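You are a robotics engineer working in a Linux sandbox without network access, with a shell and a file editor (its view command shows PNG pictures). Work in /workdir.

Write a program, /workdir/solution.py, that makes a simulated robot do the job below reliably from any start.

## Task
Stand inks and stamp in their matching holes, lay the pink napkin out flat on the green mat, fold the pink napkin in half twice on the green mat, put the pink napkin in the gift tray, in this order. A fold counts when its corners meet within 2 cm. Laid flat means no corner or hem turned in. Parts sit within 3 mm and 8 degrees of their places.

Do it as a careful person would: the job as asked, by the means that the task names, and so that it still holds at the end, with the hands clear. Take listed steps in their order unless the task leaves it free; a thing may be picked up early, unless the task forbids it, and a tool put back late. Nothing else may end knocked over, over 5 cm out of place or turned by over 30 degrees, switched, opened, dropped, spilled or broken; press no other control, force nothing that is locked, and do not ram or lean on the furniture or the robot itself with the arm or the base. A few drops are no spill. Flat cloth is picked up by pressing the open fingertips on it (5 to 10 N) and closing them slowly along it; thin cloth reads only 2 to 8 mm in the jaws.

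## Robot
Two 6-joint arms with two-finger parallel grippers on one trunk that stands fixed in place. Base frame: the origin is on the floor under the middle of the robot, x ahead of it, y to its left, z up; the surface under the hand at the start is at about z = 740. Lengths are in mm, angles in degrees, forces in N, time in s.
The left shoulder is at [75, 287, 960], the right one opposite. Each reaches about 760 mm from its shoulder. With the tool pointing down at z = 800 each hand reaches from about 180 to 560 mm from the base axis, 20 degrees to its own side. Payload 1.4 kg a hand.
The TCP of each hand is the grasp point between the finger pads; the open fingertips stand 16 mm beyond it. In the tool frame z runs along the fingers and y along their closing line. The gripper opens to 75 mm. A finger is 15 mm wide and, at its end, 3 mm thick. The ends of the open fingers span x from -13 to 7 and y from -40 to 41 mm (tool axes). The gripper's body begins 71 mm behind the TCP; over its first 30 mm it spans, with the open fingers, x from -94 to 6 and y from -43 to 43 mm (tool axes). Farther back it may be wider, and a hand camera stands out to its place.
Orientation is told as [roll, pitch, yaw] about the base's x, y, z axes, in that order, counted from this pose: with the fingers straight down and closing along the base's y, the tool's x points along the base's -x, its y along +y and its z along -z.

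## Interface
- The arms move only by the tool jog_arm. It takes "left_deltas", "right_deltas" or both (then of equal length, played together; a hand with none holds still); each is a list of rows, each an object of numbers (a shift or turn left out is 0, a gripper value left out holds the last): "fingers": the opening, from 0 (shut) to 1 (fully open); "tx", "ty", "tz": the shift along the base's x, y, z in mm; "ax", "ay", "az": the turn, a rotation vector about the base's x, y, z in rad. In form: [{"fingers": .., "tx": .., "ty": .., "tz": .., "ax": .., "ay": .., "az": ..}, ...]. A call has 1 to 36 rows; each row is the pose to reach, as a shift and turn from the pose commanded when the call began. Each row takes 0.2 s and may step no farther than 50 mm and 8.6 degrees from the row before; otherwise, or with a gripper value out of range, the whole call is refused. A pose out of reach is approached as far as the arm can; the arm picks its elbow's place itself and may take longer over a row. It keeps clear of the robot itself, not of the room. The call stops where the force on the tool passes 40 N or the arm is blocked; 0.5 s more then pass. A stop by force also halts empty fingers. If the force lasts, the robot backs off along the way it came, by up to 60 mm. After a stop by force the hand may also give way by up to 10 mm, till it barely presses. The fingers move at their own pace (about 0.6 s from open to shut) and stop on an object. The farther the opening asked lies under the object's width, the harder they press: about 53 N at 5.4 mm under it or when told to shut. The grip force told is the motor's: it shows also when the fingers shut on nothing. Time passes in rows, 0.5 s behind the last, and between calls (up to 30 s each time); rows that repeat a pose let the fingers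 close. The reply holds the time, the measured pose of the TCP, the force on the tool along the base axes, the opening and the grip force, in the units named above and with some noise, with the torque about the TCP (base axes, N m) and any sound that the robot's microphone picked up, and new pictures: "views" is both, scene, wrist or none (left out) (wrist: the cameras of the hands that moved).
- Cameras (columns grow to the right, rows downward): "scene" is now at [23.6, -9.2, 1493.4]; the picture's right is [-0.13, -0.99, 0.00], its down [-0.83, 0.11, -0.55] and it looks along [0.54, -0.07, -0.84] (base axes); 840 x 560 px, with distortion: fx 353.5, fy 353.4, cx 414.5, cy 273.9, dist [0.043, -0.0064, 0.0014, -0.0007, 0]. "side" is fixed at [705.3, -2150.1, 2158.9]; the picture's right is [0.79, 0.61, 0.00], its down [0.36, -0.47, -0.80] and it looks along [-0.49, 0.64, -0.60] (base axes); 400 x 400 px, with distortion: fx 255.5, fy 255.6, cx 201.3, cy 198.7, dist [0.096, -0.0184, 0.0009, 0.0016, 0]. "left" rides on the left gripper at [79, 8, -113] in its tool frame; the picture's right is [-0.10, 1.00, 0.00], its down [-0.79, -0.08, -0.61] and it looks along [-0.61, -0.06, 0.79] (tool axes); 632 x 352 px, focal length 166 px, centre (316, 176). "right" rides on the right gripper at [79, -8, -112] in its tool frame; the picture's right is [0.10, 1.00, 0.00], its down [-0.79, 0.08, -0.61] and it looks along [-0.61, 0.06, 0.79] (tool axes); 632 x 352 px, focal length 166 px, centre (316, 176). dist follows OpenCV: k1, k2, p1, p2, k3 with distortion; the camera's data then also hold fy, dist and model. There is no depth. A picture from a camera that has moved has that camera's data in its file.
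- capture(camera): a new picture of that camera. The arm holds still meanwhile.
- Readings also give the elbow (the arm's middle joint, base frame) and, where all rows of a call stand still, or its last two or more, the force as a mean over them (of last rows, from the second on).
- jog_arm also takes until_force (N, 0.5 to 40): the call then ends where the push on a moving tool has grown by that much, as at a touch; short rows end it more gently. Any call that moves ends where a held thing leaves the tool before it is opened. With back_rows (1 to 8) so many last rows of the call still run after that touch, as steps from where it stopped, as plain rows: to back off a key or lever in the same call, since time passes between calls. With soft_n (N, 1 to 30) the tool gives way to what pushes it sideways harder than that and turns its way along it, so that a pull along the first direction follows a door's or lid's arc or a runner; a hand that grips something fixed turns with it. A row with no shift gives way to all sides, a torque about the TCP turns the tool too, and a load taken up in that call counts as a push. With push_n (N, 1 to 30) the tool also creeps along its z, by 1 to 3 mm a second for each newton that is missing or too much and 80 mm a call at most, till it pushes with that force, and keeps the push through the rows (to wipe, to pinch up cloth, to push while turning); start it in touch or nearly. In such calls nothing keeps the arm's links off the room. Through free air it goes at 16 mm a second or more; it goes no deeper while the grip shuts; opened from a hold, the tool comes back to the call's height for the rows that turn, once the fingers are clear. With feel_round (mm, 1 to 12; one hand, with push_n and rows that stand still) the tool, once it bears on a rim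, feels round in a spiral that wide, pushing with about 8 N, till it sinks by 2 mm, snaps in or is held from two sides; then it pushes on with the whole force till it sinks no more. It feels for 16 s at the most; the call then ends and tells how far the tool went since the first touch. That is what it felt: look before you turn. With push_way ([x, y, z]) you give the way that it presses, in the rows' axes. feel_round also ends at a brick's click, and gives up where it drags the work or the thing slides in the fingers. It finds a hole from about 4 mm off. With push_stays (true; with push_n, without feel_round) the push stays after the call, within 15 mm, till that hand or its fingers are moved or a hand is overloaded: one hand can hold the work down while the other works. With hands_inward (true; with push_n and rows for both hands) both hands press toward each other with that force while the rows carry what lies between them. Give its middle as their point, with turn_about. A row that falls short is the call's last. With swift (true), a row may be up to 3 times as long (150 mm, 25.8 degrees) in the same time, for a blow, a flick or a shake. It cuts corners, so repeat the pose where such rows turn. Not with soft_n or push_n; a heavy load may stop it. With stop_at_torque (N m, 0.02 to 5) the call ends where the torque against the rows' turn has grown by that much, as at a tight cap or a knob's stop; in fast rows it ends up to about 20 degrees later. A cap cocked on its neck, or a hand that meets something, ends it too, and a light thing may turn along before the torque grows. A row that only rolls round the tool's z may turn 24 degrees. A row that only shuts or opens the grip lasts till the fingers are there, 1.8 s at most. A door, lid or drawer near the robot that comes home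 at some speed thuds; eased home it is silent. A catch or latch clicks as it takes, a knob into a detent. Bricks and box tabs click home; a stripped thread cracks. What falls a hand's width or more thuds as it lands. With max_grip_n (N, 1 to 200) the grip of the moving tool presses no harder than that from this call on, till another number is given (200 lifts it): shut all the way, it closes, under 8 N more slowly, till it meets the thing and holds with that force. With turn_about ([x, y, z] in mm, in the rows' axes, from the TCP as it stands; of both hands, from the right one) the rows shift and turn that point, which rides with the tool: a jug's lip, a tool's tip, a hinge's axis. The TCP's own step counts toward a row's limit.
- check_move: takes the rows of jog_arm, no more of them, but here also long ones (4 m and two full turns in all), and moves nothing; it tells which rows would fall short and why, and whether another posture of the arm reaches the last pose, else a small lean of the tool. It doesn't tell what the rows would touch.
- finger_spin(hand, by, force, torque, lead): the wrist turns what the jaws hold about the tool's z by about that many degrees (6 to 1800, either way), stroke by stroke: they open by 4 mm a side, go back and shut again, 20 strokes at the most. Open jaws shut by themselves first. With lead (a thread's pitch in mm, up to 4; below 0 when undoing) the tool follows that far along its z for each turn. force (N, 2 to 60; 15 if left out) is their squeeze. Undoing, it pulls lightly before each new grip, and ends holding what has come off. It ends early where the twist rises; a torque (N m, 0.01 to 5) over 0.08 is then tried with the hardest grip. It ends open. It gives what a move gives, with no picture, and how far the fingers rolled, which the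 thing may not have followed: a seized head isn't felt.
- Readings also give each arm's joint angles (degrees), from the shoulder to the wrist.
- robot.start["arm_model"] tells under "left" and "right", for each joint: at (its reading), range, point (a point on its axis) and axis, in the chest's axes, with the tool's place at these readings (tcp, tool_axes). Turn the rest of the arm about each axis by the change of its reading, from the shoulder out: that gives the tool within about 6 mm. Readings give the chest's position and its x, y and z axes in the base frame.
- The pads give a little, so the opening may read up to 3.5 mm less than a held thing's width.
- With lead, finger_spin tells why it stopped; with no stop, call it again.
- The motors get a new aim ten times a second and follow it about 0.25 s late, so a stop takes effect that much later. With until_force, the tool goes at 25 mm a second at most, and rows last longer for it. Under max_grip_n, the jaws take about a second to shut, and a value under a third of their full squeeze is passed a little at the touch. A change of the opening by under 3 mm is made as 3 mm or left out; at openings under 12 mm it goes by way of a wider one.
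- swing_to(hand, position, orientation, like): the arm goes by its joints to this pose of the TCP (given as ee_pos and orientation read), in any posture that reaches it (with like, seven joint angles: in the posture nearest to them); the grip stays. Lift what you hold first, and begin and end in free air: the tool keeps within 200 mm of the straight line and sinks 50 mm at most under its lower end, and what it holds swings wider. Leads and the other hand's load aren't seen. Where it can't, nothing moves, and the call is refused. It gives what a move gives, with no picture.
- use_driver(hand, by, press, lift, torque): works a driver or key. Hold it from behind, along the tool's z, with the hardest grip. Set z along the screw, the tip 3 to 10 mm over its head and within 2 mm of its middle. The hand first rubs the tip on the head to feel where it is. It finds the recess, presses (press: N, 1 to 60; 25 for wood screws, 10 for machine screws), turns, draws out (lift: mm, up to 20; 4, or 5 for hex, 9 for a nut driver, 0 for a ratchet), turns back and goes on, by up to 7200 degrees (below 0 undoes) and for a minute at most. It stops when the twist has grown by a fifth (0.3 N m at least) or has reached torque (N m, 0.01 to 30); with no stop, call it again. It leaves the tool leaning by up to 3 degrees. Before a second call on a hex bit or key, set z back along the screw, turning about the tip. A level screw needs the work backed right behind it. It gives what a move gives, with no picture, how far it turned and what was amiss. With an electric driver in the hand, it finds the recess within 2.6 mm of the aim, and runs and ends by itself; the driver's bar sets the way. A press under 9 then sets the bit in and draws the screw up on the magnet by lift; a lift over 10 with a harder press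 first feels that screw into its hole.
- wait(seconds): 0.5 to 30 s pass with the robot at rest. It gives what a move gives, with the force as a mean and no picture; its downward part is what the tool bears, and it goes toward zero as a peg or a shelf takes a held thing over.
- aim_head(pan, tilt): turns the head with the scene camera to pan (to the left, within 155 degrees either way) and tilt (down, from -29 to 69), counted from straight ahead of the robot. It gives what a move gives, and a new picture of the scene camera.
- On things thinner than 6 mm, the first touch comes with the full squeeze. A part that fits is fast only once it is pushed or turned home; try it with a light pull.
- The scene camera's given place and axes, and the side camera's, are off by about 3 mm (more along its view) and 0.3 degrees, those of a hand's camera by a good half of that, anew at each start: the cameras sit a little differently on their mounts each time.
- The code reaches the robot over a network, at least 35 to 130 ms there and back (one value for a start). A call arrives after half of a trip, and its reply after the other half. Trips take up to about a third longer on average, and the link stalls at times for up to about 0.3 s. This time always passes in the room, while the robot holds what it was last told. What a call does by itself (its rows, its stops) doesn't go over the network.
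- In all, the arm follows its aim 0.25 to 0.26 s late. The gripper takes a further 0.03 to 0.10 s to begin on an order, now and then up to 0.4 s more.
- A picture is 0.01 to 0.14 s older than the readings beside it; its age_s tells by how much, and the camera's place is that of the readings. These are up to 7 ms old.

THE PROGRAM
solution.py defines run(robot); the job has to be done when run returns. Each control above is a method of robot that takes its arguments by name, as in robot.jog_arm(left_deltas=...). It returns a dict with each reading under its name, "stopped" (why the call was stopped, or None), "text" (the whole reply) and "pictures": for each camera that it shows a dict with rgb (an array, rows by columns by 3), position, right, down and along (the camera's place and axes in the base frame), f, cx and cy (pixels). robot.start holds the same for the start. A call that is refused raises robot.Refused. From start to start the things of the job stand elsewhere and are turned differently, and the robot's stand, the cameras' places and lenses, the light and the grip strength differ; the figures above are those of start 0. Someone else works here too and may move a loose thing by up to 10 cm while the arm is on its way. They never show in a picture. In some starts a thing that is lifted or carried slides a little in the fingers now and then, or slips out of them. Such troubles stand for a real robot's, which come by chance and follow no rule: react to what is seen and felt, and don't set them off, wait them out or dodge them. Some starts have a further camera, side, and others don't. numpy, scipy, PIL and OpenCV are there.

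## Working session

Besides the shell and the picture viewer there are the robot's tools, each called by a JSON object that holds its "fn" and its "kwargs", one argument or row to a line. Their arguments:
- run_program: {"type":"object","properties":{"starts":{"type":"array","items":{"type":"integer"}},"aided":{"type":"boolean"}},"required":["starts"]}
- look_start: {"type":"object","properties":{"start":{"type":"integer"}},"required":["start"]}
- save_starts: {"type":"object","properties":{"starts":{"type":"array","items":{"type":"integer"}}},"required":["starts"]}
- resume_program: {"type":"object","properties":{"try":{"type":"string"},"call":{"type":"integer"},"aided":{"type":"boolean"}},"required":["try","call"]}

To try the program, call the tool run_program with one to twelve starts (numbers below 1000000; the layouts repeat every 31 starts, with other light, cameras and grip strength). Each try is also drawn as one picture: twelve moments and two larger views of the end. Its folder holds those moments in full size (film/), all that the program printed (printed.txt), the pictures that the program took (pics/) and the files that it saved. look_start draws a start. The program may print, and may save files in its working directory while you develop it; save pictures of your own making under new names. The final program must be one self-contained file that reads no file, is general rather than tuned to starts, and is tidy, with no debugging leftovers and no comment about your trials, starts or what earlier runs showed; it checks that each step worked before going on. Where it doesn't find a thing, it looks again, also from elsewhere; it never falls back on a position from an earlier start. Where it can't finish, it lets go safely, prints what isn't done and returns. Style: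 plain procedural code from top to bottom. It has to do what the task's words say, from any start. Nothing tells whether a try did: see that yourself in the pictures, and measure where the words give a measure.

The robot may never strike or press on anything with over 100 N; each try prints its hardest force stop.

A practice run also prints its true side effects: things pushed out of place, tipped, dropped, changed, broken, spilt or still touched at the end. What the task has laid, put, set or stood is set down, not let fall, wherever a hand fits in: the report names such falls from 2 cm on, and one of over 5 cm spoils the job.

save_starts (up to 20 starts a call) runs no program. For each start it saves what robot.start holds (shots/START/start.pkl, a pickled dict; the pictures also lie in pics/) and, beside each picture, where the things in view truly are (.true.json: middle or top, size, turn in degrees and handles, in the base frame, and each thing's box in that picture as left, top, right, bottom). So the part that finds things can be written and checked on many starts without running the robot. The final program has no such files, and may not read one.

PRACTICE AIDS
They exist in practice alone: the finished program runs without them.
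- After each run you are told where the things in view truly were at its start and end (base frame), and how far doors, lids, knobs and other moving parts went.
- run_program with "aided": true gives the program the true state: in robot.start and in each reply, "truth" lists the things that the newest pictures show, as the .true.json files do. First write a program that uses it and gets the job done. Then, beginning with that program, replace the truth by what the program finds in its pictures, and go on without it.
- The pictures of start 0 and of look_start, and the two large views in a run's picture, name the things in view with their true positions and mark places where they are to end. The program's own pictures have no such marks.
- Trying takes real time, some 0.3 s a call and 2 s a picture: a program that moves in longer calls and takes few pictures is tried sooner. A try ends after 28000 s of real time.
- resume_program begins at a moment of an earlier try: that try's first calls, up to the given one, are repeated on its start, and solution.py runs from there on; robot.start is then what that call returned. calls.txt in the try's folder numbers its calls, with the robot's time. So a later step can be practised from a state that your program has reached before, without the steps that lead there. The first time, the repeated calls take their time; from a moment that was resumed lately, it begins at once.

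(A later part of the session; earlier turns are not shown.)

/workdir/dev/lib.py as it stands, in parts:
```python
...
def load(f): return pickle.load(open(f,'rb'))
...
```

```bash
cd /workdir; cat dev/p5_fold.py; cat dev/explib.py; cat dev/harness.py; cat dev/exp28.py; cat dev/exp24.py; cat dev/build.py
```

```text
# ---------------------------------------------------------------- folding the napkin and putting it in the tray

HANG = NAPKIN / 2 + 18
DESCENT = ((202, HANG), (142, HANG - 36), (30, 24), (0, 12))


def strung(S, frame, ahead, height, holds):
    """Poses of both hands abreast in a frame, with the fingers trailing along its x as far as reach demands.

    holds gives each hand's (y in the frame, yaw in the frame, lean, roll).
    """
    poses = {}
    for side, (aside, turn, lean, roll) in holds.items():
        point, yaw = from_frame(frame, [ahead, aside], MAT_Z + height), np.degrees(frame[2]) + turn
        poses[side] = max((tips_at(point, tool(yaw, lean, roll - np.sign(turn) * more)) for more in range(0, 61, 4)),
                          key=lambda pose: min(margin(S, side, *pose), 6))
    return poses


def sweep(S, stages, **options):
    """Leads both hands through these poses.  False if they were stopped or lost the napkin."""
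    return (move(S, {side: [poses[side] for poses in stages] for side in SIDES}, **options)
            and all(holds_cloth(S, side) for side in SIDES))


def abreast(left, right):
    """The frame that has these points on its y axis, and half their distance."""
    return np.r_[(left + right) / 2, np.radians(heading(left - right) - 90)], np.linalg.norm(left - right) / 2


def swing_over(S, start, frame, holds, later, descent=DESCENT):
    """Carries the hanging napkin from one frame to where its descent begins in another, changing to the later holds."""
    ahead, height = descent[0]
    goal = np.r_[from_frame(frame, [ahead, 0], 0)[:2], frame[2]]
    stages = []
    for share in np.linspace(0, 1, 7):
        now = {side: np.add(holds[side], np.subtract(later[side], holds[side]) * [share, share, share, 0]) for side in SIDES}
        stages.append(strung(S, start + (goal - start) * share, 0, height, now))
    return sweep(S, stages + [strung(S, frame, ahead, height, later)], step=26, turn=5, hold=3)


def lay_doubled(S, frame, holds, descent=DESCENT):
    """Lays the hanging napkin down so that it trails from the frame's origin along its x."""
    settle(S, SIDES, 4, 1)
    naplog('hanging')  #DEV
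    path = [np.add(a, np.subtract(b, a) * share) for a, b in zip(descent, descent[1:]) for share in (0.5, 1)]
    return sweep(S, [strung(S, frame, ahead, height, holds) for ahead, height in path], step=28, hold=2)


def fold_once(S, line):
    """Lifts the flat napkin along its middle line and lays it down doubled, the fold toward the robot."""
    bites = middle_bites(S, line)
    start, half = abreast(bites['left'][0], bites['right'][0])
    holds = {side: (sign * (half + 6), -90 * sign, bites[side][2], 0) for side, sign in SIDES.items()}
    frames = frames_round(S, [0])
    frame = best_frame(S, frames, oblong(-5, 200, 160), [], 4.0, np.hypot(frames[:, 0] - 330, frames[:, 1]) / 5)
    say('fold once', frame, half)  #DEV
    return (pinch(S, bites) and sweep(S, [strung(S, start, 0, HANG, holds)], step=26)
            and swing_over(S, start, frame, holds, holds) and lay_doubled(S, frame, holds))


def fold_again(S, line):
    """Lifts the doubled napkin along its short middle line, turns it and lays it down in four layers.

    The right hand pinches the open side and rolls aside for the left hand.  Only a firm press takes both layers.
    """
    F = S['F']  #DEV
    corners = four_corners(line)
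    far, near = (corners[0] + corners[1]) / 2, (corners[2] + corners[3]) / 2
    yaw = heading(far - near)
    spots = {'right': far - F['far'] * toward(yaw), 'left': near + F['near'] * toward(yaw)}
    start, half = abreast(spots['left'], spots['right'])
    start[2] = np.radians(yaw + 90)
    holds = {}
    for side, roll in (('right', 52), ('left', 0)):
        lean = stance(S, side, spots[side], yaw, 34)[1]
        a = nap()  #DEV
        if lean is None or not pinch(S, {side: (spots[side], yaw, lean)}, F['opening'], F['force'][side], F['h1']):
            return False
        holds[side] = SIDES[side] * half, -90, lean, roll
        move(S, strung(S, start, 0, F['h1'], {side: holds[side]}), hold=1)
        settle(S, [side], 2, 2)
        say('shift', side, (nap() - a)[:, :2].T)  #DEV
        keep(S, head_picture(S), side)  #DEV
    if not sweep(S, [strung(S, start, 0, HANG, holds)], step=22):
        return False
    naplog('up')  #DEV
    later = {'left': (half + F['taut'], -90, 38, 0), 'right': (-half - F['taut'], -90, -15, 0)}
    frames = frames_round(S, [10])
    frame = best_frame(S, frames, oblong(-5, 200, 85), [], 4.0, np.hypot(frames[:, 0] - 330, frames[:, 1] + 110) / 5)
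    say('fold again', frame, half)  #DEV
    S['last'] = frame, later  #DEV
    return swing_over(S, start, frame, holds, later, F['descent']) and lay_doubled(S, frame, later, F['descent'])
def corners(S): return nap()[:,:2]+S['mat'][:2]-DEV['truth']['green mat_top']['top'][:2]

import traceback
def flat_errors(S):
    C=nap()[:,:2];return np.array([np.linalg.norm(C[k]-C[k-1]) for k in range(4)]+[np.linalg.norm(C[0]-C[2]),np.linalg.norm(C[1]-C[3])]).astype(int)
def gaps():
    C=nap();return np.array([np.linalg.norm(C[a]-C[b]) for a,b in ((0,1),(2,3),(1,2),(3,0),(0,2),(1,3))]).astype(int)
def shown(S,tag):
    S['tag']=tag;line=look_at_napkin(S);C=four_corners(line)
    say('RESULT',tag,gaps(),np.linalg.norm(C-np.roll(C,1,0),axis=1).astype(int),np.array(cv2.minAreaRect(np.float32(line))[1]).astype(int),int(area(line)**.5),S.get('F'));return line
def edge_grab(S,side,edge,yaw,inward,d_in,d_out,bias,force,follow,lean=None):
    # edge: point on the edge; inward: +1 if the cloth lies to the hand's left
    n=inward*toward(yaw+90);opening=d_in+d_out;mid=edge+n*(d_in-d_out)/2
    lean=stance(S,side,mid,yaw,opening)[1] if lean is None else lean
    R=tool(yaw,lean,inward*bias);up=opening/2*np.sin(np.radians(bias))
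    pose=lambda xy,z:tips_at(at(xy,MAT_Z+z),R)
    if np.linalg.norm(pose(mid,70)[0]-S['aim'][side][0])>70: travel(S,side,pose(mid,70),fingers={side:opening})
    move(S,{side:pose(mid,40)},hold=1,fingers={side:opening});move(S,{side:pose(mid,18)},step=15,hold=1);settle(S,[side],2,3)
    move(S,{side:[pose(mid,up),pressing(S,side,pose(mid,up),force)]},step=10,hold=2)
    f=S['reply'][side+'_force'][2];a=nap()
    ok=move(S,{side:[pressing(S,side,pose(mid+n*follow*opening/2*k/6,up*(1-k/6)),force) for k in range(1,7)]},fingers={side:np.linspace(opening,0,7)[1:]},hold=2)
    if not ok: grip(S,{side:0})
    end=mid+n*follow*opening/2
    say('GRAB',(d_in,d_out,bias,force,follow),'f',f,'w',width(S,side),'tips',((tips(S,side)-edge)@n).round(1),'shift',(nap()-a)[:,:2]@n)
    return end,n,pose

# ---- development harness
import pickle, base64, zlib, time
np.set_printoptions(precision=1, suppress=True, linewidth=200)
DEV = {'calls': 0, 'truth': {}, 'n': 0, 'T0': time.time()}
class Wrap:
    def __init__(self, robot):
        self.r = robot; self.start = robot.start; self.Refused = robot.Refused; self.note(robot.start)
    def note(self, rep):
        for t in rep.get('truth', []) or []:
            DEV['truth'][t['name'] + ('_top' if 'top' in t else '')] = t
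        if 't' in rep: DEV['t'] = rep['t']
    def __getattr__(self, name):
        def call(**k):
            DEV['calls'] += 1
            rep = getattr(self.r, name)(**k); self.note(rep)
            odd = [l for l in rep['text'].split('\n') if not l.startswith(('t:', 'left_', 'right_', 'chest', 'head pan', 'left joints allow', 'right joints allow', 'taken', 'hardest', 'stops so far', 'stopped'))]
            if odd: print('NOTE', DEV['calls'], odd)
            return rep
        return call
def nap():
    t = DEV['truth']['pink napkin']; return np.array(t['own_corners'])
def say(*a):
    print('[%d %.0fs r%.0f]' % (DEV['calls'], DEV.get('t', 0), time.time() - DEV['T0']), *a)
def naplog(tag):
    t = DEV['truth'].get('pink napkin')
    if t: say(tag, 'open', t['lies_open'], 'top', t['top_z'], np.array(t['own_corners']).astype(int).tolist(), {k: v for k, v in t.items() if k not in ('name', 'centre', 'corners', 'top_z', 'own_corners', 'lies_open', 'box')} or '')
def keep(S, pic, tag=''):
    DEV['n'] += 1
    pickle.dump((pic, dict(DEV['truth']), {s: hand(S, s) for s in SIDES}, {s: width(S, s) for s in SIDES}, S.get('mat')), open('p%03d_%s_%s.pkl' % (DEV['calls'], pic.get('side', 'head'), tag), 'wb'))
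    return pic
def checkpoint(S, tag):
    d = {k: v for k, v in S.items() if k not in ('robot', 'reply')}
    pickle.dump((d, DEV['calls'], DEV['truth']), open('ck_%s.pkl' % tag, 'wb')); say('checkpoint', tag)
def restore(robot):
    d, DEV['calls'], DEV['truth'] = pickle.loads(zlib.decompress(base64.b64decode(RESUME)))
    robot = Wrap(robot)
    S = dict(d, robot=robot, reply=robot.start)
    if 't' not in robot.start:
        S['reply'] = robot.wait(seconds=0.5)
    return S
RESUME = None
def leads(S): return {s: np.degrees(S['command'][s] - joints_read(S, s)).round(1).tolist() for s in SIDES}
NAMES = dict(blue='blue ink bottle', red='red ink bottle', yellow='yellow ink bottle', green='green ink bottle', brown='snowflake stamp')
def truth_error(S, colour, foot):
    T = DEV['truth']
    if NAMES[colour] not in T: return None
    return foot[:2] - T[NAMES[colour]]['centre'][:2] - S['mat'][:2] + T['green mat_top']['top'][:2], T[NAMES[colour]]['tilt']
def truth_hole(colour):
    T = DEV['truth']
    if NAMES[colour] not in T: return None
    t, b = T['gift tray'], T[NAMES[colour]]
    return b['centre'][:2] - from_frame(np.r_[t['centre'][:2], np.radians(t['yaw'])], HOLES[colour], 0)[:2], b['foot_top_z'][0], b['tilt']
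def run(robot):
    S=restore(robot)
    def T(tag): say(tag,{k:v for k,v in DEV['truth']['gift tray'].items() if k not in('name','box','size')},[DEV['truth'][NAMES[c]]['foot_top_z'][0] for c in HOLES],[DEV['truth'][NAMES[c]]['tilt'] for c in HOLES],DEV['truth']['gift tray_top']['top'],S['reply']['left_force'],miss(S,'left'))
    try:
        for u,v,shift,turn in ((-103,-45,(0,110),20),(103,-45,(0,-110),-20),(103,-20,(0,60),0)):
            look_for_tray(S);T('before')
            spot=from_frame(S['tray'],[u,v],0)[:2];bearing=heading(spot-arm_base('left'));yaw=bearing+wrap(np.degrees(S['tray'][2])+90-bearing,180)
            goal=S['tray']+np.r_[shift,np.radians(turn)];end=from_frame(goal,[u,v],0)[:2]
            moved=dict(S,tray=S['tray']+[2000,0,0]);c=[stance(moved,'left',spot,yaw,22),stance(dict(moved,feet={}),'left',end,yaw+turn,22)];say(spot,yaw,c);lean=max(c[0][1],c[1][1])
            R=tool(yaw,lean);R2=tool(yaw+turn,lean)
            travel(S,'left',tips_at(at(spot,RIM_Z+15),R),hold=1,fingers={'left':22});settle(S,['left'],2,3)
            move(S,{'left':tips_at(at(spot,RIM_Z-16),R)},step=10,hold=1);settle(S,['left'],2.5,2)
            grip(S,{'left':[14,7,0,0]},rows=4);T('gripped %.1f'%width(S,'left'))
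            for z in (-8,0,10):
                move(S,{'left':tips_at(at(spot,RIM_Z+z),R)},step=5,hold=2);settle(S,['left'],2.5,2);T('lift %d'%(z+16))
            keep(S,head_picture(S),'lifted')
            move(S,{'left':tips_at(at(end,RIM_Z+10),R2)},step=8,turn=2,hold=2);settle(S,['left'],3,2);T('moved');keep(S,head_picture(S),'moved')
            move(S,{'left':tips_at(at(end,RIM_Z-18),R2)},step=5,hold=2);let_go(S,'left',22);T('down');look_for_tray(S);say('error',(S['tray']-goal)*[1,1,57.3])
    except Exception: print(traceback.format_exc())
    print(' \n'*1100)
def run(robot):
    D=[((250,168),(130,126),(30,24),(0,12)),((202,174),(142,138),(30,24),(0,12)),((250,168),(170,130),(110,24),(0,12)),((250,168),(30,24),(0,12))]
    S=restore(robot);S['F']=dict(dict(far=18,near=16,h1=16,opening=34,taut=3,force=dict(left=24,right=24),descent=D[0]),**VARIANT)
    try:
        line=look_at_napkin(S)
        if area(line)>70000:
            ok=fold_once(S,line);naplog('laid %s'%ok);release(S,opening=30);line=shown(S,'fold1');checkpoint(S,'once')
        ok=fold_again(S,line);naplog('laid %s'%ok);say(gaps());keep(S,head_picture(S),'laid')
        for d in S['F'].get('more',()):
            frame,holds=S['last'];sweep(S,[strung(S,frame,120,130,holds),strung(S,frame,*D[d][0],holds)],step=30,hold=3)
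            lay_doubled(S,frame,holds,D[d]);say('again',d,to_frame(frame,nap()).astype(int).tolist(),gaps())
        release(S,opening=30);line=shown(S,'fold2');checkpoint(S,'twice')
    except Exception: print(traceback.format_exc())
    print(' \n'*1100)
import sys,base64,zlib,pickle,glob
# build.py exp.py [checkpoint.pkl]
s=''.join(open(f).read() for f in sorted(glob.glob('/workdir/dev/p[0-9]_*.py')))
if sys.argv[1]=='final':
    s+=open('/workdir/dev/main.py').read()
    s=''.join(l for l in s.splitlines(True) if '#DEV' not in l)
else:
    s+=open('/workdir/dev/harness.py').read()+open('/workdir/dev/explib.py').read()
    if len(sys.argv)>2:
        b=open(sys.argv[2],'rb').read()
        s+='RESUME = %r\n'%base64.b64encode(zlib.compress(b)).decode()
        print('resume at call',pickle.loads(b)[1])
    s+=open('/workdir/dev/'+sys.argv[1]).read()
compile(s,'solution.py','exec')
open('/workdir/solution.py','w').write(s)
```

View /workdir/start0/pics/000_scene.png

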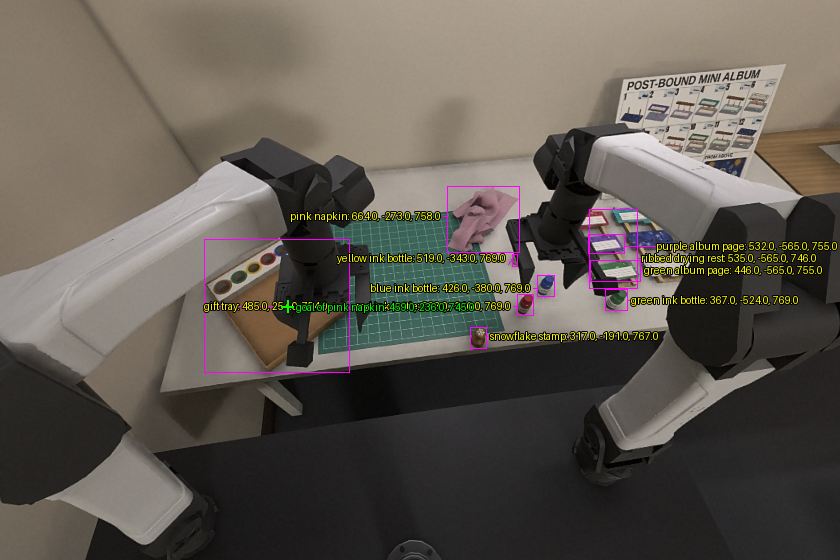

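```bash
cd /workdir; ls runs | tail -12; ls runs/041_start2 | head -50; cat dev/mock.py; cat dev/lib.py; cat dev/tv.py dev/st.py dev/pk.py dev/bv.sh dev/log.sh; python3 -c "
import json
for t in json.load(open('shots/2/pics/000_scene.true.json')): print(t)" 2>&1 | cut -c1-400 | head -30
```

```text
031_start2
032_start2
033_start2
034_start2
035_start2
036_start2
037_start2
038_start2
039_start2
040_start2
041_start2
042_start2
calls.txt
ck_twice.pkl
film
film.png
p401_head_fold1.pkl
p414_head_right.pkl
p426_head_left.pkl
p431_head_laid.pkl
p448_head_fold2.pkl
pics
printed.txt
solution.py
# mock.py checkpoint.pkl head pictures...  : runs solution.py on a perfect robot that shows these pictures in turn
import sys,pickle,base64,zlib,os,numpy as np
src=open('/workdir/solution.py').read();G={};exec(compile(src,'solution.py','exec'),G)
ck=open(sys.argv[1],'rb').read();G['RESUME']=base64.b64encode(zlib.compress(ck)).decode();S0=pickle.loads(ck)[0]
pics=[pickle.load(open(f,'rb'))[0] for f in sys.argv[2:]];os.chdir('/tmp/x')
Rot=G['Rotation'];DOWN=G['DOWN']
class Mock:
    Refused=ValueError
    def __init__(s):
        s.pose={k:G['forward'](k,S0['command'][k]) for k in ('left','right')};s.w=dict(left=75,right=75);s.t=0;s.start=s.reply()
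    def reply(s):
        r={'t':s.t,'stopped':None,'text':'t: 0','pictures':{k:s.pic(k) for k in s.pose}}
        for k,(p,R) in s.pose.items():
            r[k+'_ee_pos']=list(p);r[k+'_orientation']=list(Rot.from_matrix(R@DOWN).as_euler('xyz',degrees=True));r[k+'_width']=s.w[k];r[k+'_force']=[0,0,0];r[k+'_joint angles']=[0]*7
        return r
    def pic(s,k):
        p,R=s.pose[k];A=R@np.array([[0,1,0],[-.79,0,-.61],[-.61,0,.79]]).T
        return dict(rgb=np.zeros((352,632,3),np.uint8),position=p+R@[79,0,-112],right=A[:,0],down=A[:,1],along=A[:,2],f=166,cx=316,cy=176)
    def jog_arm(s,**k):
        for side in s.pose:
            rows=k.get(side+'_deltas')
            if not rows: continue
            p0,R0=last=s.pose[side];assert len(rows)<=36
            for r in rows:
                p=p0+[r.get(a,0) for a in('tx','ty','tz')];R=G['rot']([r.get(a,0) for a in('ax','ay','az')])@R0
                assert np.linalg.norm(p-last[0])<=50 and np.degrees(np.linalg.norm(G['rotvec'](R@last[1].T)))<=8.6
                last=p,R
                if 'fingers' in r: s.w[side]=max(75*r['fingers'],1.5)
            s.pose[side]=last;n=len(rows)
            if os.environ.get('V'): print('   ',side,n,(p+16*R[:,2]).round(),np.degrees(G['inverse'](side,p,R)).round(),s.w[side])
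        s.t+=0.2*n+0.6;return s.reply()
    def wait(s,**k): return s.reply()
    def aim_head(s,**k): return s.capture()
    def capture(s,**k):
        r=s.reply();r['pictures']={'scene':G['nudged'](pics.pop(0) if len(pics)>1 else pics[0],-S0['head error'])};return r
G['run'](Mock())
import glob,pickle,json,sys,time
exec(''.join(open(f).read() for f in sorted(glob.glob('/workdir/dev/p[0-9]_*.py'))))
np.set_printoptions(precision=1,suppress=True,linewidth=200)
def load(f): return pickle.load(open(f,'rb'))
def montage(out,ims,cols,names=None):
    H=max(i.shape[0] for i in ims);W=max(i.shape[1] for i in ims)
    M=np.zeros(((len(ims)+cols-1)//cols*H,cols*W,3),np.uint8)
    for k,i in enumerate(ims):
        i=np.ascontiguousarray(np.clip(i,0,255).astype(np.uint8))
        if i.ndim==2: i=np.dstack([i]*3)
        if names: cv2.putText(i,str(names[k]),(4,14),0,0.45,(255,255,0),1)
        M[k//cols*H:k//cols*H+i.shape[0],k%cols*W:k%cols*W+i.shape[1]]=i
    cv2.imwrite(out,M[:,:,::-1])
def ortho(pic,frame,u,v,z):
    U,V=np.meshgrid(u,v)
    uv=project(pic,from_frame(frame,np.stack([U,V],-1),z)).astype(np.float32)
    return cv2.remap(pic['rgb'],uv[...,0],uv[...,1],cv2.INTER_CUBIC)

def say(*a): print(*a)
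def keep(S,pic,tag=''): return pic
def naplog(tag): pass
def topview(f,size=400,scale=1.6,centre=None):
    pic,T,H,W,mat=load(f);off=mat[:2]-T['green mat_top']['top'][:2]
    line=pic.get('line');c=(line.min(0)+line.max(0))/2 if centre is None and line is not None else (mat[:2] if centre is None else centre)
    u=(size/2-np.arange(size))*scale;U,V=np.meshgrid(u,u,indexing='ij')
    uv=project(pic,from_frame(np.r_[c,0],np.stack([U,V],-1),744)).astype(np.float32)
    im=cv2.remap(pic['rgb'],uv[...,0],uv[...,1],cv2.INTER_CUBIC)
    px=lambda p:np.int32(np.round((size/2-(np.asarray(p)[...,:2]-c)/scale)[...,::-1]))
    if line is not None:
        for p in px(line[::4]): cv2.circle(im,tuple(map(int,p)),0,(0,0,255),-1)
    for k,p in enumerate(T['pink napkin']['own_corners']):
        q=tuple(map(int,px(np.array(p[:2])+off)));cv2.circle(im,q,3,(255,255,0),1);cv2.putText(im,str(k),(q[0]+4,q[1]-4),0,0.4,(255,255,0),1)
    return im,px,f.split('/')[-2][4:]+' '+f.split('/')[-1][:-4].replace('_head','')+' %.2f'%T['pink napkin']['lies_open']
# tv.py out cols size scale files...
exec(open('/workdir/dev/lib.py').read())
r=[topview(f,int(sys.argv[3]),float(sys.argv[4])) for f in sys.argv[5:]]
montage(sys.argv[1],[a[0] for a in r],int(sys.argv[2]),[a[2] for a in r])
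import cv2,numpy as np,sys
I=[cv2.imread(f) for f in sys.argv[1:]];W=max(i.shape[1] for i in I)
cv2.imwrite('/tmp/a.png',np.vstack([np.pad(i,((0,0),(0,W-i.shape[1]),(0,0))) for i in I]))
# pk.py out cols scale crop files...   montage of kept pictures
import sys,pickle,cv2,numpy as np
out,cols,sc=sys.argv[1],int(sys.argv[2]),float(sys.argv[3])
crop=None if sys.argv[4]=='-' else list(map(int,sys.argv[4].split(',')))
ims=[]
for f in sys.argv[5:]:
    pic=pickle.load(open(f,'rb'))[0];im=pic['rgb'][:,:,::-1]
    if 'side' in pic:
        if crop: im=im[crop[1]:crop[3],crop[0]:crop[2]]
        s=sc
    else:
        im=im[90:430,200:660];s=sc*((crop[3]-crop[1]) if crop else 352)/340
    im=cv2.resize(im,None,fx=s,fy=s,interpolation=cv2.INTER_CUBIC if s>1 else cv2.INTER_AREA)
    cv2.putText(im,f.split('/')[-1][:-4],(4,14),0,0.5,(0,255,255),1);ims.append(im)
H=max(i.shape[0] for i in ims);W=max(i.shape[1] for i in ims)
M=np.zeros(((len(ims)+cols-1)//cols*H,cols*W,3),np.uint8)
for k,i in enumerate(ims): M[k//cols*H:k//cols*H+i.shape[0],k%cols*W:k%cols*W+i.shape[1]]=i
cv2.imwrite(out,M)
# bv.sh exp ck variant
python3 /workdir/dev/build.py $1 $2 && echo "VARIANT=$3" >> /workdir/solution.py
# log.sh N : printed lines of the newest run (or run N)
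d=$(ls -d /workdir/runs/${1:-}*_start* | tail -1); echo $d; grep -v '^ *$' $d/printed.txt | sed 's/array//g; s/, dtype=float32//g; s/  */ /g' | cut -c1-${2:-200}
time_s
things
```

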